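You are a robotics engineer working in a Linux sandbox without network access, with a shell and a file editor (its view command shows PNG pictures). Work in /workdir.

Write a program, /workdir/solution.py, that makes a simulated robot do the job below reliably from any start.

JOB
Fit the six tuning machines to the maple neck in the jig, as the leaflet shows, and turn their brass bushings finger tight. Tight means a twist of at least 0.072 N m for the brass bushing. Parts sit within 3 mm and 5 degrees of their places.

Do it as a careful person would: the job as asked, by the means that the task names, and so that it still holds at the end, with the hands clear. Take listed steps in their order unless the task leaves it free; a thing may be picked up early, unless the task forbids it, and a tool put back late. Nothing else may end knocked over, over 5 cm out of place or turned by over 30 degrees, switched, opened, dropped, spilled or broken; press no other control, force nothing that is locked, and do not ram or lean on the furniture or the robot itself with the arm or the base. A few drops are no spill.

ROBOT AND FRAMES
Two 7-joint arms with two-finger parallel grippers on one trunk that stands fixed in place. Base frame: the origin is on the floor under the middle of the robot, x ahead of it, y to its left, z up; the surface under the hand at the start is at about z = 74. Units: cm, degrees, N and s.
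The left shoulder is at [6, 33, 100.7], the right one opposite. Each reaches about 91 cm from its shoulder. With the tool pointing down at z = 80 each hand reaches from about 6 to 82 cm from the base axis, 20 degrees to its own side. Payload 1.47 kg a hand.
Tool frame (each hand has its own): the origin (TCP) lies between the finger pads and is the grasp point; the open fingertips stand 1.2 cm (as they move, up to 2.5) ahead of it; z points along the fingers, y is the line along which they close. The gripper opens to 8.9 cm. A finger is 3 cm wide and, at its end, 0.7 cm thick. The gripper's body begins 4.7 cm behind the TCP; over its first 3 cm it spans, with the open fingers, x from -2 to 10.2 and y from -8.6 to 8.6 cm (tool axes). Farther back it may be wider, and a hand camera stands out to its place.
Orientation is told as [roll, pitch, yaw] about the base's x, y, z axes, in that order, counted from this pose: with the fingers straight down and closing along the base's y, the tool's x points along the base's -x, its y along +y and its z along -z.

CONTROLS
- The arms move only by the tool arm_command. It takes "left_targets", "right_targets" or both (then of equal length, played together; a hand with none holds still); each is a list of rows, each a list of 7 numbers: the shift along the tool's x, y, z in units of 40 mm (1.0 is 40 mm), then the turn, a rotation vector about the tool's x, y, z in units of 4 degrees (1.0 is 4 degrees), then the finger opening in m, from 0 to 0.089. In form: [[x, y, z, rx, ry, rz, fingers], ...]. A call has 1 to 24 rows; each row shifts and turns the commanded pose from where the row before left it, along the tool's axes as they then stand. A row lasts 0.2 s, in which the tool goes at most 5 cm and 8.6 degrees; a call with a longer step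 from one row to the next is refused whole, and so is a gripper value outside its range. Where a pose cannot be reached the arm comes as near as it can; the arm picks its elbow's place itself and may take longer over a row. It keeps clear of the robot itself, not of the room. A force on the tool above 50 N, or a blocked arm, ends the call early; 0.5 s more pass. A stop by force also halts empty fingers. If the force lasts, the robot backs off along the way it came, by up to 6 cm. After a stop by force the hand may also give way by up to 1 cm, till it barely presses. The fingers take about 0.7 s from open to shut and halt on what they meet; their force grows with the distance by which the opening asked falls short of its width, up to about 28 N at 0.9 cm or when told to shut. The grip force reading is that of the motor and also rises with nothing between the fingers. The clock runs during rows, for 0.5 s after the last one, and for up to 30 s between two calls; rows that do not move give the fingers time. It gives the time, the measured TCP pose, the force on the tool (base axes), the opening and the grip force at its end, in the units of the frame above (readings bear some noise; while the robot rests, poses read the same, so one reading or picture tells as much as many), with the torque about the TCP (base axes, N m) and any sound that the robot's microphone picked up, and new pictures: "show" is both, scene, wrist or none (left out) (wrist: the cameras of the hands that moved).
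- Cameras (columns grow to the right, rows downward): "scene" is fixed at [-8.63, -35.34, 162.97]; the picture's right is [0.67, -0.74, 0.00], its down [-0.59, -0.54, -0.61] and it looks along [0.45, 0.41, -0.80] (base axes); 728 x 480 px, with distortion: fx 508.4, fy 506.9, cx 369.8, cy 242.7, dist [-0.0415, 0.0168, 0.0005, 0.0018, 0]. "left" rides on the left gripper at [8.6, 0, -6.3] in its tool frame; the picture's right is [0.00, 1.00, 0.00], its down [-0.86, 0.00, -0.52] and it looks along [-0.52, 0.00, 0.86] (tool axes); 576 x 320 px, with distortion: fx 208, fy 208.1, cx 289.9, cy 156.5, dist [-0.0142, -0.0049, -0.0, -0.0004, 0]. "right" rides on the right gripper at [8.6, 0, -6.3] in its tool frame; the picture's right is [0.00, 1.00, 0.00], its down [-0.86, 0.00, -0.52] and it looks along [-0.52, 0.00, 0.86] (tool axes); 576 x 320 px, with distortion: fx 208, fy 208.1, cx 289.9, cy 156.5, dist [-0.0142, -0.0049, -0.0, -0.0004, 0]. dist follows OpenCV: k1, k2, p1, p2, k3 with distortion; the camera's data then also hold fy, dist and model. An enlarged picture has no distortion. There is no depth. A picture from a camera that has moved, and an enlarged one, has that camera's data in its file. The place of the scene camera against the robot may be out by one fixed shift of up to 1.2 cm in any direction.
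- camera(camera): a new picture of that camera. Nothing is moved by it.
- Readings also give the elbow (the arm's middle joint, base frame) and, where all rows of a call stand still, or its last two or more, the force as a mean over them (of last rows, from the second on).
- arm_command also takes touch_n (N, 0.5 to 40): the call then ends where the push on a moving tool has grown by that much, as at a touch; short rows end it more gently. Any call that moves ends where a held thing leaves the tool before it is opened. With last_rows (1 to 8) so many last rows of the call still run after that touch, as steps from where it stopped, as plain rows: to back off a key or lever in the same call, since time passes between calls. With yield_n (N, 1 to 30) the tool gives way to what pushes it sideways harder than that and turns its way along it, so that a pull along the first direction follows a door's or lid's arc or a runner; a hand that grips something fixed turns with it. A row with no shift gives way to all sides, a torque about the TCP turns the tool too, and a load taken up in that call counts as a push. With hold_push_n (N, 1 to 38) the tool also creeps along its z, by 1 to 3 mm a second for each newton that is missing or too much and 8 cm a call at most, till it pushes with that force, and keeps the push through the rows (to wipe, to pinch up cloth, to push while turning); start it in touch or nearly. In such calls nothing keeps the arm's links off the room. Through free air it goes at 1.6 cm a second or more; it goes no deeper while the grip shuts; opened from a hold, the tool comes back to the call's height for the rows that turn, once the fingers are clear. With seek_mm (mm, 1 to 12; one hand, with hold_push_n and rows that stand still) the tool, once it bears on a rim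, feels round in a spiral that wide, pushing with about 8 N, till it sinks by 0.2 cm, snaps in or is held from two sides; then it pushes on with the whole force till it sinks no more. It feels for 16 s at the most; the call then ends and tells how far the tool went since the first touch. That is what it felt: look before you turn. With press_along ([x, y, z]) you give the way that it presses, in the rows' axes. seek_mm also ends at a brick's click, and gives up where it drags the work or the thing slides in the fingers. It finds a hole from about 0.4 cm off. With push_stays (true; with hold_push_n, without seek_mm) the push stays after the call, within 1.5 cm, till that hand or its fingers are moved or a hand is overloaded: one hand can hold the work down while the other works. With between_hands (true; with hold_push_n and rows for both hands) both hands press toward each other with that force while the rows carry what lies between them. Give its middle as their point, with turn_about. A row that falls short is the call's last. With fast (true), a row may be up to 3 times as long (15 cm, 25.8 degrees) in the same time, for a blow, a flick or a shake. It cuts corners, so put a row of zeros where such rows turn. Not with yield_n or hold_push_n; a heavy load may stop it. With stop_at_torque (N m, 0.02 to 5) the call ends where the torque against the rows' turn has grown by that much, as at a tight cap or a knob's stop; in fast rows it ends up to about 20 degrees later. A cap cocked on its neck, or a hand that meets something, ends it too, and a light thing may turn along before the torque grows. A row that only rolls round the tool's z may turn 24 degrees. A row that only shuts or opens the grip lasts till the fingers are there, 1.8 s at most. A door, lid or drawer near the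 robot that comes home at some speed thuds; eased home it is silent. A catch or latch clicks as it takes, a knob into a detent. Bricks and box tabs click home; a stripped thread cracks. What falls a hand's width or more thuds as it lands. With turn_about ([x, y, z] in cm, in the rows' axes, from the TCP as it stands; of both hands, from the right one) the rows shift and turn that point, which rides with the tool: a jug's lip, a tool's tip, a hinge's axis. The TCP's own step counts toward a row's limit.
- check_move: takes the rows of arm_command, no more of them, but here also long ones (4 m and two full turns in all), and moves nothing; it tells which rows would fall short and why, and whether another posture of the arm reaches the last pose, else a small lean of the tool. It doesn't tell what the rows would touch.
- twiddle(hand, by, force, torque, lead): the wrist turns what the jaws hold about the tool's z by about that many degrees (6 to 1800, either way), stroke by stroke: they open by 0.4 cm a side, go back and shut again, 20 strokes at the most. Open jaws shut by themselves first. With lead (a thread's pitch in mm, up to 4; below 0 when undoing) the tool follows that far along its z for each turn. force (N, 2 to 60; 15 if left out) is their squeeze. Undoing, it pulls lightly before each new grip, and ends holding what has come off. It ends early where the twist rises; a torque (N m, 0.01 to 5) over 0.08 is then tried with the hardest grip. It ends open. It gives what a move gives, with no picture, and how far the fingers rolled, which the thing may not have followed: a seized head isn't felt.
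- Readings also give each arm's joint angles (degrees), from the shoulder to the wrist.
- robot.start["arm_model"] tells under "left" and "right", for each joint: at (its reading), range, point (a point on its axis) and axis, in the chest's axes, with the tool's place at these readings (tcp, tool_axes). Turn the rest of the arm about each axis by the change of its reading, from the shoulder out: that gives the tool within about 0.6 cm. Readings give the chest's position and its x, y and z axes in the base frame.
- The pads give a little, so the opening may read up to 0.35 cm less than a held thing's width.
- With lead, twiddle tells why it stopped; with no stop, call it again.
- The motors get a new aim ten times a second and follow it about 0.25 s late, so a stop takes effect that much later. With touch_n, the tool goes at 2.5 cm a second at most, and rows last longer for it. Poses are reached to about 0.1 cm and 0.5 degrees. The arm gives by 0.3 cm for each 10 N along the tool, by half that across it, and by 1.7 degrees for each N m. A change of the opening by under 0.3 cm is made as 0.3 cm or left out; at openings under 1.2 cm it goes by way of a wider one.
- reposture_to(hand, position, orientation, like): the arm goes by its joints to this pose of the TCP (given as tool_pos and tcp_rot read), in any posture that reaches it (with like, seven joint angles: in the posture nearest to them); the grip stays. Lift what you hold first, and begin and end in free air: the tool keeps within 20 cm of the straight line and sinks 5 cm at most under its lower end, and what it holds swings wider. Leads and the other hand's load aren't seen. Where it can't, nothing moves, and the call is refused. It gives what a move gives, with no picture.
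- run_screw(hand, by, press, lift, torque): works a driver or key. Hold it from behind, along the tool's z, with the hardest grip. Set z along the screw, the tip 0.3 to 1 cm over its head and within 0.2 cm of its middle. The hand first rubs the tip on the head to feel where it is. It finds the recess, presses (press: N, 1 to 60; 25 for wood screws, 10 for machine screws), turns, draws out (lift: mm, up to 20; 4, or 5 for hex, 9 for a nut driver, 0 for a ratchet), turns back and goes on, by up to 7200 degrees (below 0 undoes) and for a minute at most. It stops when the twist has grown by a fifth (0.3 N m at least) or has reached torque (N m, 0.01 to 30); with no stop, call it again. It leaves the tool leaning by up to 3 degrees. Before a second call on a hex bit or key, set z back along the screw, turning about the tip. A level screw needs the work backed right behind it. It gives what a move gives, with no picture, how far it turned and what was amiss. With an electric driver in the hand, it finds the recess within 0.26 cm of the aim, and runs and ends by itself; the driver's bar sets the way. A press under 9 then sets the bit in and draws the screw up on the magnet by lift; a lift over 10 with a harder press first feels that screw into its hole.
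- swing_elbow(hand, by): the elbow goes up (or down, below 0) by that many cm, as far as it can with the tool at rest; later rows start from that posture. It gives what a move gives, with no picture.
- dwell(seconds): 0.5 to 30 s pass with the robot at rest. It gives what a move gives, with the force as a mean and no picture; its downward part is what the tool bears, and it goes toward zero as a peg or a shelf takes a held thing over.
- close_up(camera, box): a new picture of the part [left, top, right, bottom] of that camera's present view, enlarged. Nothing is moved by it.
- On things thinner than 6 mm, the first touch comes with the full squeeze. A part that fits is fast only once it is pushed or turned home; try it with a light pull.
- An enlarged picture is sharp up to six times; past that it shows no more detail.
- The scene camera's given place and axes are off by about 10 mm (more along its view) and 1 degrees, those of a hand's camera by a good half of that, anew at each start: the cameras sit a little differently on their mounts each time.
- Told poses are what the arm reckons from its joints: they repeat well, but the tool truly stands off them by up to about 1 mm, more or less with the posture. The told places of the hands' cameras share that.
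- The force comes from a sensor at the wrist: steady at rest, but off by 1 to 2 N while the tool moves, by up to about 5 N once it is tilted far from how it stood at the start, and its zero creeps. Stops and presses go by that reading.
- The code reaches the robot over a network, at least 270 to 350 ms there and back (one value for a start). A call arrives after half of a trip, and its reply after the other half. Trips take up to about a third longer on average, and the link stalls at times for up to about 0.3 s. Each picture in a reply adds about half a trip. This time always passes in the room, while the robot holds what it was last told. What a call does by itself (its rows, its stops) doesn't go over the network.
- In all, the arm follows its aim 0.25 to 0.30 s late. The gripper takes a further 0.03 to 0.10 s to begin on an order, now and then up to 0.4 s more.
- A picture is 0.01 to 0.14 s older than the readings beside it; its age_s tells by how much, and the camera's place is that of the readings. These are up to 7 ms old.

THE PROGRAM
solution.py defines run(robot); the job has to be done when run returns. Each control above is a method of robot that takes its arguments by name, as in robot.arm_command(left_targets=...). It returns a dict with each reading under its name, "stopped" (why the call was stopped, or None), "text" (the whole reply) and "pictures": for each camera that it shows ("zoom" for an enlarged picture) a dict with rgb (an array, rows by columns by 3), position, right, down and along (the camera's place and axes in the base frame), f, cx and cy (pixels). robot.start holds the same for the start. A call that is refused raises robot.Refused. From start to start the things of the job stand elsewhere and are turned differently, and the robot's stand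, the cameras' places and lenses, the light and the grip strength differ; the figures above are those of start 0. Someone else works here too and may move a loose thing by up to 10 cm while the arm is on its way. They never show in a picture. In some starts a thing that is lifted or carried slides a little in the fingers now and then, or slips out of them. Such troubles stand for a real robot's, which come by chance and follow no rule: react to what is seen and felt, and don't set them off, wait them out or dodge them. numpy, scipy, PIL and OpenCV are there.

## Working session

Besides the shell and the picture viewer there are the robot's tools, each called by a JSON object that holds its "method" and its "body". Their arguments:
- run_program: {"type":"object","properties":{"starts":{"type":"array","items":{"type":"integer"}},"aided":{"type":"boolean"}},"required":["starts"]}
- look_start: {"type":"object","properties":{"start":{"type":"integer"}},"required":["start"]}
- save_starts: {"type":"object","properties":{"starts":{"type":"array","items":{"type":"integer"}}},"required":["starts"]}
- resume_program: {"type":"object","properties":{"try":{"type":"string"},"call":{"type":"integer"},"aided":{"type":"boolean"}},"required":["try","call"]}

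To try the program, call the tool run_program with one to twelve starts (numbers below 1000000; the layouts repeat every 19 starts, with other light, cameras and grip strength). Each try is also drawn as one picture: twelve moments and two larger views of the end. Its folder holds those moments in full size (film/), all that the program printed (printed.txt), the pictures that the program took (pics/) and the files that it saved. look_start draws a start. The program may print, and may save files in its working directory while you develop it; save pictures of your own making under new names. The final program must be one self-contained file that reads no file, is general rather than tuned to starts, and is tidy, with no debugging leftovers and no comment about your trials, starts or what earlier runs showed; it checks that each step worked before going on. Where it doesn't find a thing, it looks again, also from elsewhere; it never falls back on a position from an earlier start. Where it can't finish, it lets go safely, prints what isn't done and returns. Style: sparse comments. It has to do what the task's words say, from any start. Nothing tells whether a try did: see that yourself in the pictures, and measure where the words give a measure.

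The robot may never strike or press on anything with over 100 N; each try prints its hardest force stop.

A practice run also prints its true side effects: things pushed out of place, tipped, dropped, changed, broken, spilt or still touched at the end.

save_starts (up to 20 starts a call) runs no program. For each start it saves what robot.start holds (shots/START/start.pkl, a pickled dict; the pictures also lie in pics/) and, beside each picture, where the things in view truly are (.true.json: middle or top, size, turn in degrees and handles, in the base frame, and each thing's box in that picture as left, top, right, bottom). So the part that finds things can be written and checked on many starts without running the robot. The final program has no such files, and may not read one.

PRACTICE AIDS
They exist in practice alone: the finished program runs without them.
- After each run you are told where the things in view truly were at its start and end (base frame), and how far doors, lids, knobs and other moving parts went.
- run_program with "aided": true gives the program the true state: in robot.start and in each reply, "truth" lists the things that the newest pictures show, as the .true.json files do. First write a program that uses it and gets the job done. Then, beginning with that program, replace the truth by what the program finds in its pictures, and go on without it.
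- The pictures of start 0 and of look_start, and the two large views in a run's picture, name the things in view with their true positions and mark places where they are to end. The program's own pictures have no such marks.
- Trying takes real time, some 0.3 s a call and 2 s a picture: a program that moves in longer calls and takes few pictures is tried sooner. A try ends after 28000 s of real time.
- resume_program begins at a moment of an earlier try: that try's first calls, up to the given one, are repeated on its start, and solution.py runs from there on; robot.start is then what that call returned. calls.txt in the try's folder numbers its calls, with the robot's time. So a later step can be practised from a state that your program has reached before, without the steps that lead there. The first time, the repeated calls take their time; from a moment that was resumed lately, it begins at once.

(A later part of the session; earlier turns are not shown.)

```bash
cd /workdir && cat src/f_arm.py
```

```text
# ---------------------------------------------------------------- the arms

FLANGE = (0, 0, -24.7)
TIP = 2.48


def held_at(point, yaw, pitch=0.0, along=0.0, depth=0.0):
    """The tool pose that has the point between its pads, that far along them and from their tips."""
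    return tool_pose(point, yaw, pitch) @ shift(-along, 0, depth - TIP)


def tool_angles(T):
    """Yaw, pitch and roll of a tool pose."""
    return Rotation.from_matrix((T @ FINGERS_DOWN)[:3, :3]).as_euler("ZYX", degrees=True)


def halfway(A, B):
    step = inv(A) @ B
    return A @ shift(spot(step) / 2) @ turn(rotvec(step) / 2)


def raised(T, z):
    return shift(0, 0, z - T[2, 3]) @ T


class Arm:
    """One arm with its gripper and camera."""

    def __init__(self, robot, name, room):
        self.robot, self.name, self.room = robot, name, room
        self.reading = robot.start
        self.aim = self.pose
        self.opening = min(self.read("grip_width"), 8.9)
        self.shoulder = np.add(robot.start["chest position"], robot.start["arm_model"][name]["point"][0])
        self.side = np.sign(self.shoulder[1])
        self.eye = Eye(robot.start["pictures"][name], self.pose)
        self.first_view = View(robot.start["pictures"][name], self.eye, self.opening)
        self.held = self.grip = self.origin = self.jig = None
        room.columns += solids_of([prism(ring(8, 0, 8), -50, 8)], shift(self.shoulder))

    def read(self, key):
        return self.reading[f"{self.name}_{key}"]

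    @property
    def pose(self):
        T = shift(self.read("tool_pos"))
        T[:3, :3] = Rotation.from_euler("xyz", self.read("tcp_rot"), degrees=True).as_matrix()
        return T @ FINGERS_DOWN

    def boxes(self, opening=None):
        """The hand and what it holds, in the tool frame."""
        load = [carry(self.grip, solid) for solid in self.held.kind.shape] if self.held else []
        return np.array([*finger_boxes(self.read("grip_width") if opening is None else opening), *HAND,
                         *([solid.min(0), solid.max(0)] for solid in load)])

    def wrist(self, T):
        """How far the last joint is from the middle of its range, where the camera faces away from the shoulder."""
        forearm = heading(bearing(carry(T, FLANGE) - self.shoulder)) - 0.6 * UP
        angle = bearing(forearm @ T[:3, :3])
        joint = self.side * self.read("joint angles")[6]
        return angle if abs(angle) < 155 else joint + wrap(angle - joint)

    def slack(self, T):
        """How many cm of reach are left at this pose, outward or inward."""
        flange = carry(T, FLANGE) - self.shoulder
        along = flange @ T[:3, 2]
        across = np.sqrt(max(flange @ flange - along ** 2, 0))
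        stretch = np.hypot(across - 7.6, along)
        return min(64.6 - stretch, stretch - 13.8, norm(flange[:2]) - 15)

    def reaches(self, T, spare=0.3):
        return self.slack(T) > spare and abs(self.wrist(T)) < 150

    def course(self, A, B, step=4.0):
        """Poses from A to B, turning the way that the wrist can."""
        a, b = tool_angles(A), tool_angles(B)
        sweep = wrap(bearing(spot(B) - self.shoulder) - bearing(spot(A) - self.shoulder))
        guess = a[0] + self.wrist(B) - self.wrist(A) + sweep
        b[0] = guess + wrap(b[0] - guess)
        count = int(max(norm(spot(B) - spot(A)) / step, norm(b - a) / min(8.0, 4 * step))) + 1
        poses = []
        for share in np.arange(1, count + 1) / count:
            yaw, pitch, roll = a + share * (b - a)
            poses.append(tool_pose(spot(A) + share * (spot(B) - spot(A)), yaw, pitch) @ turn(-roll, 0, 0))
        return poses

    def note(self, reply, aim=None):
        """Rows go on from the commanded pose, which lies between the last aim and the measured pose."""
        self.reading = reply
        near = aim is not None and not reply["stopped"] and norm(spot(aim) - spot(self.pose)) < 0.4
        self.aim = halfway(self.pose, aim) if near else self.pose
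        return reply["stopped"]

    def send(self, poses, **options):
        steps = [inv(a) @ b for a, b in zip([self.aim] + poses, poses)]
        rows = [[*map(float, np.r_[spot(step), rotvec(step)].round(5) / 4), self.opening / 100] for step in steps]
        return self.note(self.robot.arm_command(**{f"{self.name}_targets": rows}, **options), poses[-1])

    def follow(self, poses, **options):
        """Pass through the poses; returns why the arm stopped early, if it did."""
        for first in range(0, len(poses), 24):
            chunk = poses[first:first + 24]
            stopped = self.send(chunk, **options)
            if stopped or norm(spot(self.pose) - spot(chunk[-1])) > 0.7 or norm(rotvec(inv(self.pose) @ chunk[-1])) > 4:
                return stopped or "it fell short"
        return None

    def glide(self, *stops, step=4.0, **options):
        poses, last = [], self.aim
        for stop in stops:
            poses += self.course(last, stop, step)
            last = stop
        return self.follow(poses, **options)

    def move(self, *stops, step=4.0):
        stopped = self.glide(*stops, step=step)
        if self.held and not self.holds_on():
            raise Trouble(f"the {self.held.kind.name} slipped out of the fingers")
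        if stopped:
            raise Trouble(f"the {self.name} arm did not get where it was sent ({stopped})")

    def settle(self, T, within=0.045):
        for _ in range(3):
            if norm(spot(self.pose) - spot(T)) < within:
                break
            self.move(T)

    def fingers(self, opening):
        self.opening = opening
        self.follow([self.aim])
        return self.read("grip_width")

    def routes(self, T):
        """Level ways to T over the things: straight, or by a place in the open where the hand turns."""
        A = self.aim
        front = self.room.jig[0, 3] - 13
        hubs = [None] + [(x, y) for x in (front, 32) for y in (A[1, 3], T[1, 3], (A[1, 3] + T[1, 3]) / 2)]
        hubs += [(x, 0) for x in (38, 32, 28, 25)]
        low, high = sorted((A[2, 3], T[2, 3]))
        yield [A, T]
        for heights in ([high, low, high + 2, high + 5], TABLE + np.array([11, 14, 18, 23]), [TABLE + 32]):
            for hub, z in itertools.product(hubs, heights):
                turning = [shift(*hub, z) @ attitude(end) for end in (A, T)] if hub else []
                if all(abs(self.wrist(P) - self.wrist(end)) < 90 and self.reaches(P) for P, end in zip(turning, (A, T))):
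                    yield [raised(A, z), *turning, raised(T, z)]

    def way_to(self, T):
        solids, boxes = self.room.solids(self.held), self.boxes(max(self.opening, self.read("grip_width")))
        above = [shift(0, 0, 12) @ end for end in (self.aim, T)]
        enough = min(1.0, clearance(above, boxes, solids).min() - 0.1)
        for stops in self.routes(T):
            poses = [P for a, b in zip(stops, stops[1:]) for P in [a] + self.course(a, b, 2.0)]
            if (min(map(self.slack, poses)) > min(0, self.slack(self.aim) - 0.1)
                    and clearance(poses, boxes, solids).min() > enough):
                return [P for P in stops if not np.allclose(P, self.aim) and not np.allclose(P, T)] + [T]
        return None

    def straighten(self, limit=45):
        """Rows let the elbow wander toward the ends of the joints; bring it back upright, in the open."""
        if abs(self.read("joint angles")[2]) < limit or self.held:
            return
        place = np.array([34, 22 * self.side, TABLE + 28])
        wrist = np.clip(self.wrist(self.aim), -110, 110)
        azimuth = bearing(place - self.shoulder)
        T = tool_pose(place, azimuth + 180 + wrist)
        if self.glide(*(self.way_to(T) or [raised(self.aim, T[2, 3])])) and self.pose[2, 3] < TABLE + 20:
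            self.move(raised(self.aim, TABLE + 20))
        like = [-self.side * azimuth, -30, 0, 140, 0, 70, self.side * wrist]
        with contextlib.suppress(self.robot.Refused):
            self.note(self.robot.reposture_to(hand=self.name, position=place.tolist(), like=list(map(float, like)),
                                              orientation=tool_angles(T)[::-1].tolist()), T)

    def travel(self, T, step=4.0):
        self.straighten()
        stops = self.way_to(T)
        if stops is None:
            raise Trouble(f"no free way for the {self.name} arm")
        self.move(*stops, step=step)

    def park(self):
        T = tool_pose((27, 45 * self.side, TABLE + 31), 90 * self.side)
        if norm(spot(self.pose) - spot(T)) > 1:
            self.travel(T)

    def leeway(self, poses, opening, solids):
        """For each pose, the room around the open hand as it comes straight down; below 0 if out of reach."""
        poses, boxes = np.array(poses), np.vstack([finger_boxes(opening), HAND])
        rooms = np.min([clearance(shift(0, 0, z) @ poses, boxes, solids) for z in (0, 2, 4, 6)], 0)
        reached = [room > 0 and self.reaches(T) and self.reaches(shift(0, 0, 6) @ T) for room, T in zip(rooms, poses)]
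        return np.where(reached, rooms, -1.0)

    def fits(self, poses, opening, solids):
        return self.leeway(poses, opening, solids).max() > 0.25

    def feel(self, T, force, step):
        """Move toward T; returns whether the hand touched something on the way."""
        stopped = self.glide(T, step=step, touch_n=force)
        if stopped and "force" not in stopped:
            raise Trouble(f"the {self.name} arm stopped ({stopped})")
        return bool(stopped)

    def touch(self, T, doubt):
        """The height of a surface that the fingertips meet within that distance of this pose."""
        self.move(shift(0, 0, doubt) @ T, step=1.5)
        if not self.feel(shift(0, 0, -doubt) @ T, 3, 0.12):
            raise Trouble(f"the {self.name} hand feels nothing where it should")
        return self.pose[2, 3] - TIP

    def rise(self, height):
        self.move(shift(0, 0, height) @ self.aim, step=2.0)

    def roll(self, opening, angle, pace=23.5, then=(), **options):
        """Set the fingers, then turn about the tool's axis alone; returns why the arm stopped early, if it did."""
        self.opening = opening
        angles = np.linspace(0, angle, int(abs(angle) / pace) + 2)
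        return self.send([self.aim @ yawed(a) for a in angles] + list(then), **options)

    def holds_on(self):
        low, high = self.held.kind.widths
        return low < self.read("grip_width") < high

    def grasp(self, part, handle):
        """Shut the fingers on a part, which draws its handle to the middle between them."""
        self.fingers(0)
        grip = inv(self.pose) @ part.pose
        self.held, self.grip, self.origin = part, shift(0, -carry(grip, handle)[1], 0) @ grip, self.pose
        if not self.holds_on():
            self.release(part.kind.opening)
            raise Trouble(f"the fingers missed the {part.kind.name}")

    def release(self, opening):
        """Let go; the part is taken to stay where it was held."""
        part, self.held = self.held, None
        if part:
            part.put(self.pose @ self.grip)
        self.fingers(opening)

    def snap(self, point=None, width=None):
        """A picture, enlarged to span that width around the point."""
        if point is None:
            picture = self.robot.camera(camera=self.name)["pictures"][self.name]
        else:
            picture = self.robot.close_up(camera=self.name, box=self.eye.box(self.pose, point, width))["pictures"]["zoom"]
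        return View(picture, self.eye, self.read("grip_width"))

    def viewpoints(self, point, distance, yaw, pitch, aside):
        """Free poses that give a clear sight of the point, those nearest to the wish first."""
        camera = self.eye.mount @ nudge(self.eye.error)
        wishes = sorted(grid(np.arange(-165, 181, 15), (0, 12, -12, 24, -24, 36), (0, 4, 9, 16)),
                        key=lambda w: abs(w[0]) / 2 + abs(w[1]) + 3 * w[2])
        poses = [tool_pose(point, yaw + dyaw, pitch + dpitch) @ shift(-carry(camera, (aside, 0, distance + farther)))
                 for dyaw, dpitch, farther in wishes if -25 <= pitch + dpitch <= 50]
        poses = [T for T in poses if self.reaches(T, 1.0) and carry(T, (0, 0, 2.5))[2] > TABLE + 3]
        solids = self.room.solids(self.held)
        screens = [solid for solid in self.room.furniture() if solid.distance(point) > 0.05]
        for first in range(0, len(poses), 40):
            batch = poses[first:first + 40]
            for T, room in zip(batch, clearance(batch, self.boxes(), solids)):
                if room > 1.2 and not any(solid.hides(point, spot(T @ camera)) for solid in screens):
                    yield T

    def look(self, point, distance, yaw, pitch, width, aside=0):
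        self.straighten()
        for T in itertools.islice(self.viewpoints(point, distance, yaw, pitch, aside), 8):
            stops = self.way_to(T)
            if stops:
                self.move(*stops)
                return self.snap(point, width)
        raise Trouble(f"the {self.name} hand has no view of the place")
```

```bash
cd /workdir && cat src/j_scout.py src/k_handle.py
```

```text
# ---------------------------------------------------------------- looking around

class Scout:
    """Keeps track of the things on the table with the hand cameras."""

    def __init__(self, robot):
        self.robot, self.room = robot, Room()
        self.left, self.right = Arm(robot, "left", self.room), Arm(robot, "right", self.room)
        self.arms = (self.left, self.right)
        self.missed, self.ready = None, False

    def use(self, arm):
        """Get the other arm out of the way."""
        (self.right if arm is self.left else self.left).park()
        return arm

    def arms_for(self, point):
        return self.arms if point[1] > 17 else self.arms[::-1]

    def find_the_jig(self):
        views = [arm.first_view for arm in self.arms]
        for x in (38, 50, 30, None):
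            score, jig = max((find_jig(view, (52, 0), 36) for view in views), key=lambda found: found[0])
            if score > 0.45:
                return jig, views
            if x is None:
                raise Trouble("the jig is nowhere to be seen")
            views = []
            for arm in self.arms:
                arm.move(raised(arm.pose, TABLE + 34), tool_pose((x, 18 * arm.side, TABLE + 34), 20 * arm.side, 15))
                views.append(arm.snap())

    def map_room(self, views):
        room = self.room
        room.edges = find_table(views, room.jig)
        score, leaflet = find_leaflet(views, room.jig)
        if score < 5:
            raise Trouble("the leaflet is nowhere to be seen")
        room.leaflet, _ = fit(views, lambda eye: SHEET_MARKS, leaflet, [1, 1, 0.01, 0.01, 0.01, 3], [1.0, 0.6])

    def calibrate(self, arm):
        """Find the true place of a hand's camera from views of the jig from several sides, and a touch on it."""
        jig, views = self.room.jig, []
        middle = carry(jig, (0, 0, PLATE_TOP))
        for yaw, pitch, aside in ((0, 14, -12), (90, 22, 0), (90, -12, 11), (-90, -8, 0), (-90, 14, -11), (-40, 5, 11)):
            views.append(arm.look(middle, 22, yaw * arm.side, pitch, 30, aside * arm.side))
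        for reaches in ([1.2, 0.8, 0.5, 0.3, 0.15, 0.1], [1.8, 1.2, 0.8, 0.5, 0.5, 0.3, 0.15, 0.1]):
            arm.eye.error = np.zeros(6)
            found, share = fit(views, jig_marks, jig, [2, 2, 1, 0.05, 0.05, 3], reaches, eye=arm.eye)
            if share > 0.7:
                break
        else:
            raise Trouble(f"the {arm.name} camera could not be calibrated on the jig")
        T = held_at(carry(found, (0, 0, PLATE_TOP)), tool_angles(arm.aim)[0])
        if arm.reaches(T):
            arm.travel(shift(0, 0, 1.5) @ T)
            found = raised(found, arm.touch(T, 0.7) - PLATE_TOP)
            arm.rise(3)
            found, _ = fit(views, jig_marks, found, [1, 1, 0.001, 0.05, 0.05, 1], [0.4, 0.25, 0.15, 0.1], eye=arm.eye)
        arm.jig = self.room.jig = shift(spot(found)) @ yawed(bearing(found[:3, 0]))

    def get_bearings(self):
        self.room.jig, views = self.find_the_jig()
        for view in views:
            view.eye.table = table_colour(view, self.room.jig)
        self.map_room(views)
        for arm in self.arms:
            self.use(arm).opening = 2.2
            arm.straighten(limit=0)
            self.calibrate(arm)
            views.append(arm.look(carry(self.room.jig, (-2, 28 * arm.side + 10, 0)), 40, 0, 12, 200))
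        self.map_room(views)
        self.locate_neck(views[2])
        self.room.clutter = [solid for view in views[2:] for solid in peg_boards(view, self.room)]
        self.search(lambda: all(len(self.loose(kind, 0.75)) >= 6 for kind in (Tuner, Bushing)), yaws=[90])
        self.ready = True

    def locate_neck(self, view=None):
        room = self.room
        for y, yaw in ((30, 0), (15, 40), (45, -40), (-20, 0), (None, None)):
            if view is not None:
                score, pose = find_neck(view, room)
                if score > 0.6:
                    pose, share = fit([view], Neck.marks, pose, [1, 1, 0.02, 0.02, 0.02, 3], [1.2, 0.8, 0.5, 0.3],
                                      Neck.middle, screens=room.furniture())
                    if share > 0.85:
                        room.neck = Part(Neck, pose)
                        return
            if y is None:
                raise Trouble("the neck is nowhere to be seen")
            point = carry(room.jig, (-6, y, 0))
            view = self.use(self.arms_for(point)[0]).look(point, 40, yaw, 12, 200)

    def loose(self, kind, score=0.0):
        return [part for part in self.room.parts if part.kind is kind and part.place is None and part.score >= score]

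    def take_in(self, view):
        room = self.room
        for kind in (Tuner, Bushing):
            for part in spot_parts(view, kind, room):
                same = [other for other in room.parts if other.kind is kind and overlap(part, other)]
                if all(other.score < part.score for other in same):
                    room.parts = [other for other in room.parts if other not in same] + [part]

    def tiles(self):
        """Points that cover the table, row after row from its right end."""
        near, far, right, left = self.room.edges
        points = [carry(self.room.jig, (x, y, 0)) for row, y in enumerate(np.arange(right + 8, left, 13))
                  for x in (far - 14, near + 12)[::(-1) ** row]]
        return [point for point in points if self.room.furniture()[len(JIG)].distance(point + UP) > -3]

    def search(self, done, around=None, yaws=(90, -90, 0)):
        """Look over the table from one side after another, till done."""
        points = self.tiles()
        if around is not None:
            nearby = [around * (1, 1, 0) + (0, y, TABLE) for y in (0, -8, 8)]
            points = nearby + sorted(points, key=lambda point: norm(point - around))
        for yaw, point in itertools.product(yaws, points):
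            if done():
                break
            arm = self.arms_for(point)[0]
            if next(arm.viewpoints(point, 27, yaw, 0, 0), None) is not None:
                self.take_in(self.use(arm).look(point, 27, yaw, 0, 40))

    def forget(self, part):
        """Drop a part that is not where it was taken to be, and look for it nearby."""
        self.room.parts.remove(part)
        self.missed = part.middle

    def next_part(self, kind):
        """Upright parts near the jig come first, and those that gave trouble last."""
        wanted = 6 - sum(part.kind is kind and part.place is not None for part in self.room.parts)
        if self.missed is not None:
            around, self.missed, looks = self.missed, None, itertools.count()
            self.search(lambda: len(self.loose(kind, 0.7)) >= wanted or next(looks) >= 4, around)
        self.search(lambda: self.loose(kind))
        if not self.loose(kind):
            raise Stuck(f"no more {kind.name} is to be found")
        return min(self.loose(kind), key=lambda part: (part.score < 0.7, part.failures // 2, tilt(part.pose) > 20,
                                                       norm(part.middle - spot(self.room.jig))))

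    def inspect(self, part):
        """See from two sides how a part lies."""
        arm, kind = self.use(self.arms_for(part.middle)[0]), part.kind
        away = bearing(part.middle - arm.shoulder) + 180
        side = np.sign(arm.wrist(arm.aim)) or 1
        views = [arm.look(part.middle, 19, away + side * angle, 0, 14) for angle in (130, 50)]
        pose, share = identify(views, kind, part.anchor)
        if share < 0.65:
            self.forget(part)
            raise Trouble(f"a {kind.name} is not where it was")
        part.put(settled(kind, pose, arm.jig[2, 3]))
        part.score = 2
        self.room.parts = [other for other in self.room.parts if other.score > 1 or not overlap(part, other)]
        for view in views:
            self.take_in(view)


# ---------------------------------------------------------------- picking up and setting down

ALONG = (0, -0.5, 0.5, -0.95, 0.95)


def droop(pitch, along, depth):
    """How far the fingers' lowest corner lies under the point that they hold."""
    return abs(np.sin(np.radians(pitch))) * (1.5 + along * np.sign(pitch)) + np.cos(np.radians(pitch)) * depth


def fitting_holds(part):
    """(cost, tool pose) of holds on an upright part that leave it in the camera's view."""
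    if part.kind is Bushing:
        return [(40 * abs(along), part.pose @ held_at(Bushing.handle, yaw, 0, along, 0.5))
                for yaw, along in grid(np.arange(0, 360, 7.5), ALONG)]
    return [(abs(wrap(yaw, 180)) / 3 + abs(pitch), part.pose @ held_at(Tuner.handle, yaw, pitch, 0, 0.8))
            for yaw, pitch in grid(np.arange(-195, 16, 15), (0, 15, -15, 30, -25, 40))]


def landing(kind, grip, floor):
    """The level tool pose that sets a held part down as upright as the fingers' corners allow."""
    along, _, ahead = carry(grip, kind.handle)
    poses = []
    for pitch in range(-34, 57, 2):
        T = tool_pose((0, 0, 0), 0, pitch)
        T = shift(0, 0, floor - foot(kind.shape, T @ grip)) @ T
        if carry(T @ grip, kind.handle)[2] - floor - droop(pitch, along, TIP - ahead) > 0.1:
            poses.append(T)
    return min(poses, key=lambda T: tilt(T @ grip), default=None)


def righting_holds(part):
    """(cost, tool pose) of holds for setting a part down elsewhere; the more upright, the cheaper."""
    kind, handle = part.kind, carry(part.pose, part.kind.handle)
    lean, height = bearing(part.pose[:3, 2]), handle[2] - foot(kind.shape, part.pose)
    level = min(tilt(part.pose), 180 - tilt(part.pose)) < 6
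    states = np.array([tilt(rest) for rest in kind.rests] + [999])
    holds = []
    for yaw, pitch, along, depth in grid((lean, lean + 180), (-30, -20, -10, 0, 10, 20, 30, 40, 48, 55), ALONG, (0.35, 0.7)):
        grip = inv(held_at(handle, yaw, pitch, along, depth)) @ part.pose
        down = landing(kind, grip, 0) if height - droop(pitch, along, depth) > 0.1 else None
        if down is not None:
            result = tilt(down @ grip)
            state = states[states > result - 16].min()
            cost = 2 * state + max(result - state, 0) + abs(pitch) / 8 + 4 * abs(along) - 4 * depth
            holds += [(cost, held_at(handle, yaw + extra, pitch, along, depth))
                      for extra in (np.arange(0, 180, 10) if level else [0])]
    if kind is Bushing:
        holds += [(500 + 40 * abs(along), held_at(handle, yaw, 0, along, height - 0.2))
                  for yaw, along in grid(np.arange(0, 360, 7.5), ALONG + (-1.2, 1.2))]
    return holds


class Handler(Scout):
    """Picks parts up, and sets them down where they can be taken properly."""

    def best_hold(self, part, holds, least, serves):
        """The arm and the tool pose of the cheapest hold that has room around it and serves its purpose."""
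        own = [part.solids[k] for k in (0, 1, 3)] if part.kind is Tuner else []
        solids = [solid for solid in self.room.solids(part) if solid.distance(part.middle) < 35] + own
        poses = [T for _, T in holds]
        options = []
        for rank, arm in enumerate(self.arms_for(part.middle)):
            clear = arm.leeway(poses, part.kind.opening, self.room.table())
            rooms = arm.leeway(poses, part.kind.opening, solids)
            options += [(cost + 25 * rank + 150 * max(0.5 - room, 0) + abs(arm.wrist(T) - arm.wrist(arm.aim)) / 40, arm, T)
                        for (cost, T), room, above in zip(holds, rooms, clear) if room > least and above > 0.2]
        return next(((arm, T) for _, arm, T in sorted(options, key=lambda option: option[0])[:150]
                     if serves(arm, inv(T) @ part.pose)), None)

    def pick(self, part, arm, T):
        kind, hold = part.kind, inv(part.pose) @ T
        arm.opening = kind.opening
        self.use(arm).travel(shift(0, 0, 3) @ T)
        view = arm.snap(part.middle, 12)
        pose, share = fit([view], kind.marks, part.pose, [0.3, 0.3, 0.003, 0.01, 0.01, 5], [0.3, 0.2, 0.1, 0.06],
                          kind.middle)
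        if share < 0.6:
            raise Trouble(f"a {kind.name} has moved")
        part.put(pose)
        T = pose @ hold
        arm.move(shift(0, 0, 2.3) @ T)
        if arm.feel(T, 8, 0.5):
            raise Trouble(f"the fingers met something over a {kind.name}")
        arm.settle(T, 0.08)
        arm.grasp(part, kind.handle)
        arm.rise(3)

    def gauge(self, arm, view):
        """Measure how the held part sits in the fingers; a large change is a slide along them."""
        kind, tool = arm.held.kind, view.tool
        expected = tool @ arm.grip
        pose, share = fit([view], kind.marks, expected, [0.2, 0.1, 0.004, 0.3, 1.0, 4], [0.25, 0.15, 0.1, 0.06],
                          kind.middle, axes=tool)
        if share < 0.6 or norm(carry(pose, kind.middle) - carry(expected, kind.middle)) > 0.22:
            for drop in (0.2, 0.6, 1.0):
                other, better = fit([view], kind.marks, shift(0, 0, -drop) @ expected, [0.1, 0.1, 0.5, 0.5, 8, 8],
                                    [0.5, 0.3, 0.2, 0.1, 0.06], kind.middle, axes=tool)
                if better > share - 0.02:
                    pose, share = other, better
        if share < 0.45:
            raise Trouble(f"the {kind.name} does not sit in the fingers as it should")
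        arm.grip = inv(tool) @ pose

    def free_place(self, arm, part, grip):
        """A tool pose that sets the part on bare table, in easy reach of both arms."""
        room = self.room
        down = landing(part.kind, grip, arm.jig[2, 3])
        if down is None:
            return None
        down = shift(-carry(down @ grip, part.kind.middle) * (1, 1, 0)) @ down
        solids, wish = room.solids(part), np.array([min(room.jig[0, 3] - 8, 46), room.jig[1, 3] - 14, TABLE])
        points = carry(room.jig, grid(np.arange(-30, 20, 2.5), np.arange(-45, 45, 2.5), [0.5]))
        free = room.on_table(points, 6) & (np.min([solid.distance(points) for solid in solids], 0) > 4.5)
        for point in sorted(points[free], key=lambda point: norm(point - wish))[:40]:
            poses = [shift(point * (1, 1, 0)) @ yawed(bearing(point - arm.shoulder) + 180 + angle) @ down
                     for angle in (60, -60, 30, -30, 90, -90, 0, 120, -120)]
            good = arm.leeway(poses, part.kind.opening, solids + room.table()) > 0.2
            if good.any():
                return poses[good.argmax()]
        return None

    def set_down(self, arm, right_here=False):
        """Put the held thing on a free place, or else back where it was picked up."""
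        part = arm.held
        if right_here:
            T = shift(0, 0, arm.jig[2, 3] - foot(part.kind.shape, arm.pose @ arm.grip)) @ arm.pose
        else:
            T = None if part.kind is Neck else self.free_place(arm, part, arm.grip)
            T = arm.origin if T is None else T
            self.use(arm).travel(shift(0, 0, 2) @ T, step=2.5 if part.kind is Neck else 4.0)
        arm.feel(shift(0, 0, -0.25) @ T, 8 if part.kind is Neck else 3, 0.2)
        arm.release(part.kind.opening)
        arm.rise(4)

    def rearrange(self, part):
        """Set a part down again, more upright or easier to get at."""
        hold = self.best_hold(part, righting_holds(part), 0.05,
                              lambda arm, grip: self.free_place(arm, part, grip) is not None)
        if hold is None:
            part.failures += 2
            raise Trouble(f"a {part.kind.name} cannot be got at")
        self.pick(part, *hold)
        self.set_down(hold[0])

    def fetch(self, kind, goals):
        """Pick up a part in a hold that also serves at one of the goals; returns the arm."""
        part = self.next_part(kind)
        part.failures += 1
        for _ in range(6):
            self.inspect(part)
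            solids = self.room.solids(part)
            hold = tilt(part.pose) < 25 and self.best_hold(
                part, fitting_holds(part), 0.2, lambda arm, grip: arm.fits(goals @ inv(grip), kind.opening, solids))
            if hold:
                self.pick(part, *hold)
                return hold[0]
            self.rearrange(part)
        raise Trouble(f"a {kind.name} would not stand upright")

    def recover(self, right_here):
        """Set down what is held and lift the hands."""
        for arm in self.arms:
            if arm.held and not arm.holds_on():
                part = arm.held
                arm.release(part.kind.opening)
                part.put(shift(0, 0, self.room.jig[2, 3] - foot(part.kind.shape, part.pose)) @ part.pose)
            if arm.pose[2, 3] < TABLE + 11:
                if not arm.held:
                    arm.fingers(max(arm.opening, arm.read("grip_width"), Bushing.opening))
                arm.glide(raised(arm.pose, TABLE + 11.5), step=1.0)
            if arm.held:
                self.set_down(arm, right_here)
```

```bash
cd /workdir && cat src/l_job.py dev/spy.py
```

```text
# ---------------------------------------------------------------- the job

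# Heights over the neck's underside: of the posts' ends, and of a bushing where its thread takes.
POST_END, THREAD_START = FLOOR + POST_TOP - BED, 1.15
TWIST = 0.10  # N m: the 0.072 asked for, with a margin for the sensor


def post_marks(eye):
    """A post in its hole, in the frame of the neck with its origin under that hole."""
    rim = marks_on(ring(0.524, HEAD_TOP, 30), DARK_INSIDE, 0.06)
    return np.vstack([rim[~covered(rim[:, :3], prism(ring(0.3, 0), HEAD_TOP, POST_END), eye, 0.05)],
                      marks_on(ring(0.205, POST_END), ANY_EDGE, 0.06)])


class Job(Handler):
    def __init__(self, robot):
        super().__init__(robot)
        self.tight = set()

    def fitted(self, kind, place):
        return next((part for part in self.room.parts if part.kind is kind and part.place == place), None)

    def sight_jig(self, arm, view, slack=0.1):
        things = [part for part in self.room.parts + [self.room.neck] if part is not arm.held]
        near = [solid for part in things if norm(part.anchor - spot(arm.jig)) < 30 for solid in part.solids]
        if arm.held:
            near += solids_of(arm.held.kind.shape, arm.pose @ arm.grip)
        screens = [Solid(solid.corners, 0.12) for solid in near]
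        jig, share = fit([view], jig_marks, arm.jig, [slack, slack, 0.003, 0.01, 0.01, 0.3], [0.2, 0.12, 0.08],
                         screens=screens)
        return jig if share > 0.5 else arm.jig

    # ---- tuning machines

    def fit_tuner(self, place):
        arm = self.fetch(Tuner, self.room.jig @ SEATS[place][None])
        part, seat = arm.held, arm.jig @ SEATS[place]
        arm.travel(shift(0, 0, 5) @ seat @ inv(arm.grip))
        self.gauge(arm, arm.snap(carry(arm.pose @ arm.grip, Tuner.middle), 10))
        arm.move(shift(0, 0, 4.6) @ seat @ inv(arm.grip))
        if arm.feel(shift(0, 0, 0.9) @ seat @ inv(arm.grip), 6, 0.5):
            raise Trouble("the tuning machine met something over its pocket")
        for _ in range(3):
            view = arm.snap(carry(seat, (0, 0.5, 1)), 13)
            self.gauge(arm, view)
            seat = self.sight_jig(arm, view) @ SEATS[place]
            arm.settle(shift(0, 0, 0.75) @ seat @ inv(arm.grip))
            arm.feel(shift(0, 0, -0.4) @ seat @ inv(arm.grip), 5, 0.13)
            if (inv(seat) @ arm.pose @ arm.grip)[2, 3] < 0.25:
                break
            arm.rise(0.5)
        else:
            raise Trouble("the tuning machine does not go into its pocket")
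        arm.release(Tuner.opening)
        arm.rise(3.5)
        if not self.seated(arm, arm.snap(part.middle, 13), place):
            part.failures = -2
            raise Trouble("the tuning machine is not down in its pocket")
        part.put(self.room.jig @ SEATS[place])
        part.place = place

    def seated(self, arm, view, place):
        seat = self.sight_jig(arm, view) @ SEATS[place]
        pose, share = fit([view], Tuner.marks, seat, [0.2, 0.2, 0.004, 2, 2, 4], [0.25, 0.15, 0.1, 0.06], Tuner.middle)
        corners = np.array([[0, 0, 1.2], [0, 0, POST_TOP], Tuner.anchor])
        return share > 0.5 and norm(carry(pose, corners) - carry(seat, corners), axis=1).max() < 0.28

    def check_tuners(self):
        arm = self.use(self.right)
        arm.opening = 8.0
        view = arm.look(carry(arm.jig, (0, 0, PLATE_TOP)), 18, 90, 0, 20)
        for place in range(len(POSTS)):
            part = self.fitted(Tuner, place)
            if not (self.seated(arm, view, place) or self.seated(arm, arm.look(part.middle, 17, 0, 0, 13), place)):
                part.place, part.failures = None, -2
                raise Trouble("a tuning machine has come out of its pocket")

    # ---- the neck

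    def pick_neck(self):
        room, arm = self.room, self.use(self.left)
        neck, goal = room.neck, arm.jig @ shift(0, 0, BED)
        views = [arm.look(carry(neck.pose, (0, y, 2)), 23, 75, 10, 30) for y in (1, 45)]
        pose, share = fit(views, Neck.marks, neck.pose, [1, 1, 0.02, 0.02, 0.05, 3], [0.8, 0.5, 0.3, 0.15, 0.1],
                          Neck.middle, screens=room.furniture())
        if share < 0.6:
            self.locate_neck()
            raise Trouble("the neck has moved")
        neck.put(pose)
        self.take_in(arm.look(neck.middle, 25, 90, 8, 30))
        holds = [tool_pose((0, BALANCE + y, z), 90) for z, y in sorted(
            grid((2.9, 3.3, 3.6), (0, -1, 1, -2, 2)), key=lambda o: 3 * o[0] + abs(o[1]))]
        hold = next((hold for hold in holds if arm.fits([pose @ hold], Neck.opening, room.solids(neck))
                     and arm.reaches(goal @ hold)), None)
        if hold is None:
            part = min(room.parts, key=lambda part: norm(part.middle - neck.middle))
            self.inspect(part)
            self.rearrange(part)
            raise Trouble(f"a {part.kind.name} was in the way of the fingers")
        arm.opening = Neck.opening
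        arm.travel(shift(0, 0, 9) @ pose @ hold)
        pose, share = fit([arm.snap()], Neck.marks, pose, [0.3, 0.3, 0.02, 0.02, 0.02, 0.5], [0.5, 0.3, 0.15], Neck.middle)
        if share < 0.6:
            raise Trouble("the neck has moved")
        neck.put(pose)
        arm.move(shift(0, 0, 3) @ pose @ hold)
        if arm.feel(pose @ hold, 8, 0.5):
            raise Trouble("the fingers met something beside the neck")
        arm.grasp(neck, Neck.middle)
        arm.rise(2)

    def sight_neck(self, watcher):
        """The held neck's pose, from the holder's view of its board and the watcher's view of its head."""
        arm, neck = self.left, self.room.neck
        neck.put(arm.pose @ arm.grip)
        head = watcher.snap(carry(self.room.jig, (0, 0, 6)), 24)
        head.told = arm.jig @ inv(self.sight_jig(watcher, head)) @ head.told
        views = [head, arm.snap(carry(neck.pose, (0, BALANCE, BOARD_TOP)), 14)]
        for reaches in ([0.5, 0.3, 0.15, 0.1], [1.5, 1.0, 0.7, 0.5, 0.3, 0.15, 0.1]):
            pose, share = fit(views, Neck.marks, neck.pose, [0.3, 0.5, 0.5, 2, 0.5, 1], reaches, Neck.middle)
            if share > 0.6:
                arm.grip = inv(arm.pose) @ pose
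                return
        raise Trouble("the neck cannot be made out over the jig")

    def lay_neck(self):
        arm, watcher, room = self.left, self.right, self.room
        if room.neck.pose[2, 3] < room.jig[2, 3] + 1:
            self.check_tuners()
        self.pick_neck()
        neck, bed = room.neck, arm.jig @ shift(0, 0, BED)
        arm.travel(shift(0, 0, 5.2) @ bed @ inv(arm.grip), step=2.5)
        neck.put(arm.pose @ arm.grip)
        watcher.opening = 8.0
        watcher.look(carry(room.jig, (0, 1, 6)), 20, 90, 12, 24)
        self.sight_neck(watcher)
        arm.settle(shift(0, 0, 4.6) @ bed @ inv(arm.grip), 0.1)
        self.sight_neck(watcher)
        if arm.feel(shift(0, 0, 3.0) @ bed @ inv(arm.grip), 8, 0.25):
            raise Trouble("the neck met something on its way down")
        self.sight_neck(watcher)
        arm.settle(shift(0, 0, 3.0) @ bed @ inv(arm.grip))
        arm.feel(shift(0, 0, -0.5) @ bed @ inv(arm.grip), 9, 0.2)
        if (inv(bed) @ arm.pose @ arm.grip @ shift(Neck.middle))[2, 3] > BOARD_TOP + 0.45:
            arm.rise(3)
            raise Trouble("the neck does not go down over the posts")
        arm.release(Neck.opening + 0.6)
        arm.rise(8)
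        view = watcher.snap(carry(room.jig, (0, 0, 5)), 24)
        bed = self.sight_jig(watcher, view) @ shift(0, 0, BED)
        pose, share = fit([view], Neck.marks, bed, [0.3, 0.3, 0.5, 1, 1, 1], [0.4, 0.25, 0.15, 0.1], screens=[
            solid for part in room.parts if part.place is not None for solid in solids_of(CHROME[1:2], part.pose, 0.05)])
        if share < 0.5 or norm(spot(inv(bed) @ pose)) > 0.3:
            neck.put(pose)
            raise Trouble("the neck does not lie in the jig")
        neck.put(room.jig @ inv(bed @ shift(0, 0, -BED)) @ pose)
        neck.place = 0

    # ---- bushings

    def fit_bushing(self, place):
        self.tighten(self.fitted(Bushing, place) or self.start_bushing(place))
        self.tight.add(place)

    def start_bushing(self, place):
        """Slide a bushing over a post, down to the thread."""
        hole, spins = shift(*POSTS[place], BED), np.array([yawed(angle) for angle in range(0, 360, 15)])
        arm = self.fetch(Bushing, self.room.jig @ hole @ shift(0, 0, THREAD_START + 0.4) @ spins)
        part, post = arm.held, arm.jig @ hole
        poses = post @ shift(0, 0, THREAD_START + 0.4) @ spins @ inv(arm.grip)
        rooms = arm.leeway(poses, Bushing.opening, self.room.solids(part))
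        spin = spins[np.argmax([min(room, 0.4) - abs(arm.wrist(T) - arm.wrist(arm.aim)) / 1000
                                for room, T in zip(rooms, poses)])]

        def over(height):
            return post @ shift(0, 0, height) @ spin @ inv(arm.grip)

        arm.travel(over(POST_END + 1.6))
        for _ in range(3):
            view = arm.snap(carry(post, (0, 0, POST_END)), 8)
            self.gauge(arm, view)
            screens = solids_of(BRASS, arm.pose @ arm.grip, 0.05)
            found, share = fit([view], post_marks, post, [0.2, 0.2, 0.003, 0.01, 0.01, 0.1], [0.2, 0.12, 0.07, 0.05],
                               screens=screens)
            post = found if share > 0.5 else post
            arm.settle(over(POST_END + 0.35))
            arm.feel(over(THREAD_START - 0.3), 4, 0.16)
            if (inv(post) @ arm.pose @ arm.grip)[2, 3] < POST_END - 0.8:
                break
            arm.move(over(POST_END + 1.6), step=1.0)
        else:
            raise Trouble("the bushing does not go over the post")
        arm.release(Bushing.opening)
        part.put(post @ shift(0, 0, THREAD_START) @ spin)
        part.place = place
        arm.rise(3)
        return part

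    def sight_bushing(self, arm, part):
        """Look at a bushing on its post; returns how far its flange is above the neck, if it is there."""
        view = arm.snap(part.middle, 8)
        head = arm.jig[2, 3] + BED + HEAD_TOP
        post = solids_of(CHROME[1:2], shift(part.pose[0, 3], part.pose[1, 3], arm.jig[2, 3] + FLOOR))[0]

        def marks(eye):
            rows = Bushing.marks(eye)
            return rows[(rows[:, 2] > 0.83) & ~post.hides(carry(part.pose, rows[:, :3]), spot(view.camera), 0.03)]

        pose, share = max((fit([view], marks, part.pose @ yawed(spin), [0.02, 0.02, 0.5, 0.5, 0.5, 15],
                               [0.35, 0.2, 0.1, 0.06], Bushing.middle) for spin in Bushing.spins), key=lambda f: f[1])
        if share < 0.5:
            return None
        part.put(pose)
        return pose[2, 3] + FLANGE_FOOT - head

    def sweep(self, arm, axis):
        """The longest run of tool yaws, from high to low, through which the hand can roll about a post."""
        yaws = bearing(axis - arm.shoulder) + 180 + np.arange(135, -136, -15)
        free = arm.leeway([held_at(axis, yaw) for yaw in yaws], Bushing.opening, self.room.furniture()) > 0.3
        labels, _ = ndimage.label(free)
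        return yaws[free & (labels == np.bincount(labels, free).argmax())]

    def tighten(self, part):
        """Run a bushing down by its hexagon, stroke by stroke, and twist it tight."""
        arms = [arm for arm in self.arms if len(self.sweep(arm, part.middle)) > 9]
        if not arms:
            raise Stuck("no hand can turn a bushing there")
        arm = min(arms, key=lambda arm: norm(spot(arm.pose) - part.middle))
        yaws, (x, y, _) = self.sweep(arm, part.middle), spot(part.pose)
        head = arm.jig[2, 3] + BED + HEAD_TOP

        def yaw():
            return yaws.mean() + wrap(tool_angles(arm.aim)[0] - yaws.mean())

        arm.opening = Bushing.opening
        for side in (np.clip(yaw(), yaws[-1], yaws[0]), yaws[1], yaws[-2]):
            self.use(arm).travel(held_at((x, y, head + 3.2), side))
            gap = self.sight_bushing(arm, part)
            if gap is not None:
                break
        else:
            self.forget(part)
            raise Trouble("the bushing is not on its post")
        head, corner = arm.touch(held_at((x, y, head), side), 0.5), bearing(part.pose[:3, 0])
        arm.rise(0.5)
        for _ in range(4000 // int(np.ptp(yaws) - 60)):
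            start = yaws[0] - (yaws[0] - corner) % 60
            T = held_at((x, y, head + gap + FLANGE_TOP - FLANGE_FOOT + 0.06), start)
            if arm.roll(Bushing.opening, yaw() - start, then=[T]):
                raise Trouble("the open fingers met something beside the bushing")
            idle = arm.read("wrist_torque")[2]
            stopped = arm.roll(0.6, start - yaws[-1] - 25, stop_at_torque=0.07)
            gap, width = max(gap - PITCH * (start - yaw()) / 360, 0), arm.read("grip_width")
            if not FLATS - 0.15 < width < FLATS + 0.25:
                gap += 0.08 * np.sign(width - FLATS)
            elif stopped and self.twist_home(arm, idle):
                break
            corner = yaw()
        else:
            raise Trouble("the bushing does not come tight")
        arm.fingers(Bushing.opening)
        part.put(shift(x, y, head - FLANGE_FOOT) @ yawed(yaw()))
        arm.rise(3)
        gap = self.sight_bushing(arm, part)
        if gap is None or gap > 0.25:
            raise Trouble("the bushing is not down on the neck")

    def twist_home(self, arm, idle):
        """Turn on slowly with the full grip; returns whether the bushing bears the twist with the hand at rest."""
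        for _ in range(4):
            twist = abs(arm.read("wrist_torque")[2] - idle)
            stopped = arm.roll(0, 30, pace=2.5, stop_at_torque=max(TWIST + 0.015 - twist, 0.02))
            if abs(arm.read("wrist_torque")[2] - idle) > TWIST - 0.005:
                return True
            if not stopped or abs(arm.wrist(arm.aim)) > 145:
                break
        return False

    def to_do(self):
        """The steps that are left, in the leaflet's order: (name, method, arguments)."""
        places = range(len(POSTS))
        steps = [] if self.ready else [("finding the things", self.get_bearings)]
        steps += [(f"tuning machine {k + 1}", self.fit_tuner, k) for k in places if not self.fitted(Tuner, k)]
        steps += [] if self.ready and self.room.neck.place is not None else [("the neck", self.lay_neck)]
        return steps + [(f"bushing {k + 1}", self.fit_bushing, k) for k in places if k not in self.tight]

    def attempt(self, step, *arguments):
        try:
            step(*arguments)
        except (Trouble, self.robot.Refused) as trouble:
            print(f"{trouble}; trying again")
            for right_here in (False, True):
                with contextlib.suppress(Trouble, self.robot.Refused):
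                    self.recover(right_here)


def run(robot):
    job, tries = Job(robot), collections.Counter()
    try:
        while job.to_do():
            name, *step = job.to_do()[0]
            tries[name] += 1
            if tries[name] > 10:
                raise Stuck(f"{name} failed again and again")
            job.attempt(*step)
    except Stuck as reason:
        print(f"{reason}; not done: {', '.join(step[0] for step in job.to_do())}")
    for arm in job.arms:
        with contextlib.suppress(Trouble, robot.Refused):
            arm.park()
# ---- dev logging
import pickle, time, traceback, sys, builtins
_LOGF=open('log.txt','a',buffering=1); _PICS=open('pics.pkl','ab'); _ST={'clock':0,'n':0,'truth':None,'t0':time.time()}
def log(*a): builtins.print('%4.0f'%_ST['clock'],*a,file=_LOGF)
def print(*a):
    log('PRINT',*a); builtins.print('%.0f'%_ST['clock'],*a)
def pz(T): return '%s y%.1f t%.1f'%(spot(T).round(2),bearing(T[:3,0]),tilt(T))
_note=Arm.note
def note_spy(self,reply,aim=None):
    r=_note(self,reply,aim); _ST['clock']=reply['clock']
    extra=[l for l in reply['text'].split('\n') if not l.startswith(('left_','right_','chest','clock')) and 'joints allow' not in l]
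    miss=(spot(self.pose)-spot(aim)).round(2) if aim is not None else ''
    log('   mv',self.name[0],spot(self.pose).round(2),tool_angles(self.pose).round(1),'u%.0f'%self.wrist(self.pose),'J',*np.round(self.read('joint angles')).astype(int),'w',self.read('grip_width'),'F',self.read('ft_force'),'M',self.read('wrist_torque'),'miss',miss,extra or '')
    return r
Arm.note=note_spy
_view=View.__init__
def view_spy(self,picture,eye,opening):
    _view(self,picture,eye,opening); _ST['n']+=1; self.n=_ST['n']
    p=dict(picture); p['rgb']=cv2.imencode('.jpg',p['rgb'],[1,97,cv2.IMWRITE_JPEG_SAMPLING_FACTOR,cv2.IMWRITE_JPEG_SAMPLING_FACTOR_444])[1]
    who=[f.name for f in traceback.extract_stack()[-6:-1] if f.name not in('snap','look','<listcomp>','attempt')]
    pickle.dump(dict(n=self.n,picture=p,eye=dict(vars(eye)),opening=opening,who=who,truth=_ST['truth'],clock=_ST['clock']),_PICS); _PICS.flush()
    log('  pic',self.n,who[-1])
View.__init__=view_spy
_fit=fit
def fit(views,marks_of,T,slack,reaches,about=(0,0,0),**k):
    P,s=_fit(views,marks_of,T,slack,reaches,about,**k); who=traceback.extract_stack()[-2].name
    if who!='identify':
        ax=k.get('axes',np.eye(4))[:3,:3]
        log('  fit',who,[v.n for v in views],'%.2f'%s,pz(P),'d',((carry(P,about)-carry(T,about))@ax).round(2),(rotvec(P@inv(T))@ax).round(1))
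        pickle.dump(dict(fit=who,views=[v.n for v in views],T=T,P=P,share=s,errors=[v.eye.error.copy() for v in views],told=[v.told for v in views],marks=[marks_of(carry(inv(P),spot(v.camera))) for v in views]),_PICS); _PICS.flush()
    return P,s
_identify=identify
def identify(views,kind,point):
    P,s=_identify(views,kind,point)
    log('  identify',kind.name,[v.n for v in views],'%.2f'%s,pz(P) if P is not None else None,'foot %.2f'%foot(kind.shape,P) if P is not None else '')
    if P is not None: pickle.dump(dict(fit='identify',views=[v.n for v in views],T=P,P=P,share=s,errors=[v.eye.error.copy() for v in views],told=[v.told for v in views],marks=[kind.marks(carry(inv(P),spot(v.camera))) for v in views]),_PICS)
    return P,s
class Tap:
    def __init__(self,robot): self._r=robot; self.calls=0
    def __getattr__(self,name):
        a=getattr(self._r,name)
        if name in('start','Refused') or not callable(a): return a
        def call(**k):
            self.calls+=1; r=a(**k)
            if r.get('truth') and name in('camera','close_up'):
                _ST['truth']=r['truth']
                hand=[(t['name'][:4],t['centre'],t['yaw'],t['tilt']) for t in r['truth'] if t['name'][0] in 'tbm' and t['foot_top_z'][0]>75.2 and (t['name'][0]!='t' or t['foot_top_z'][0]>76.5 or t['tilt']>1)]
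                if hand: log('  truth',*hand)
            return r
        return call
_persist=Job.attempt
def persist_spy(self,step,*a,**k):
    log('STEP',step.__name__,a,'call',self.robot.calls,'real %.0f'%(time.time()-_ST['t0']))
    try:
        st=dict(room=self.room,missed=self.missed,ready=self.ready,tight=self.tight,arms={m.name:{k:v for k,v in vars(m).items() if k not in('robot','reading','first_view')} for m in self.arms})
        open('state_%d.txt'%self.robot.calls,'w').write(freeze(st))
    except Exception as e: log('state',e)
    if STOP_AT and STOP_AT==(step.__name__,*a): raise Stuck('dev stop')
    r=_persist(self,step,*a,**k)
    if step.__name__=='get_bearings' and self.ready:
        for m in self.arms: log('CAL',m.name,m.eye.error.round(2),pz(m.jig))
        log('PARTS',[(p.kind.name[0],p.middle[:2].round(1).tolist(),round(p.score,2)) for p in self.room.parts],'clutter',[(s.corners.min(0).round().tolist(),s.corners.max(0).round().tolist()) for s in self.room.clutter])
    return r
Job.attempt=persist_spy
import io,base64,zlib
class _P(pickle.Pickler):
    def persistent_id(self,o): return o.__name__ if isinstance(o,type) and o.__name__ in('Room','Part','Solid','Eye','Tuner','Bushing','Neck') else None
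    def reducer_override(self,o):
        if type(o).__name__ in('Room','Part','Solid','Eye'): return (object.__new__,(type(o),),dict(vars(o)))
        return NotImplemented
class _U(pickle.Unpickler):
    def persistent_load(self,n): return globals()[n]
def freeze(o): b=io.BytesIO(); _P(b).dump(o); return base64.b64encode(zlib.compress(b.getvalue())).decode()
def thaw(s): return _U(io.BytesIO(zlib.decompress(base64.b64decode(s)))).load()
STOP_AT=None; STATE=None
_init=Job.__init__
def init_spy(self,robot):
    if STATE is None: return _init(self,robot)
    st=thaw(STATE); self.robot=robot; self.room,self.missed,self.ready,self.tight=st['room'],st['missed'],st['ready'],st['tight']
    for n,v in st['arms'].items():
        a=Arm.__new__(Arm); vars(a).update(v); a.robot=robot; a.reading=robot.start
        if n+'_tool_pos' not in robot.start: a.reading=robot.dwell(seconds=0.5)
        setattr(self,n,a)
    self.arms=(self.left,self.right)
Job.__init__=init_spy
_run=run
def run(robot):
    np.set_printoptions(suppress=True,linewidth=200)
    try: _run(Tap(robot))
    finally: log('END real %.0f'%(time.time()-_ST['t0'])); builtins.print('clock %.0f real %.0f'%(_ST['clock'],time.time()-_ST['t0']))
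```

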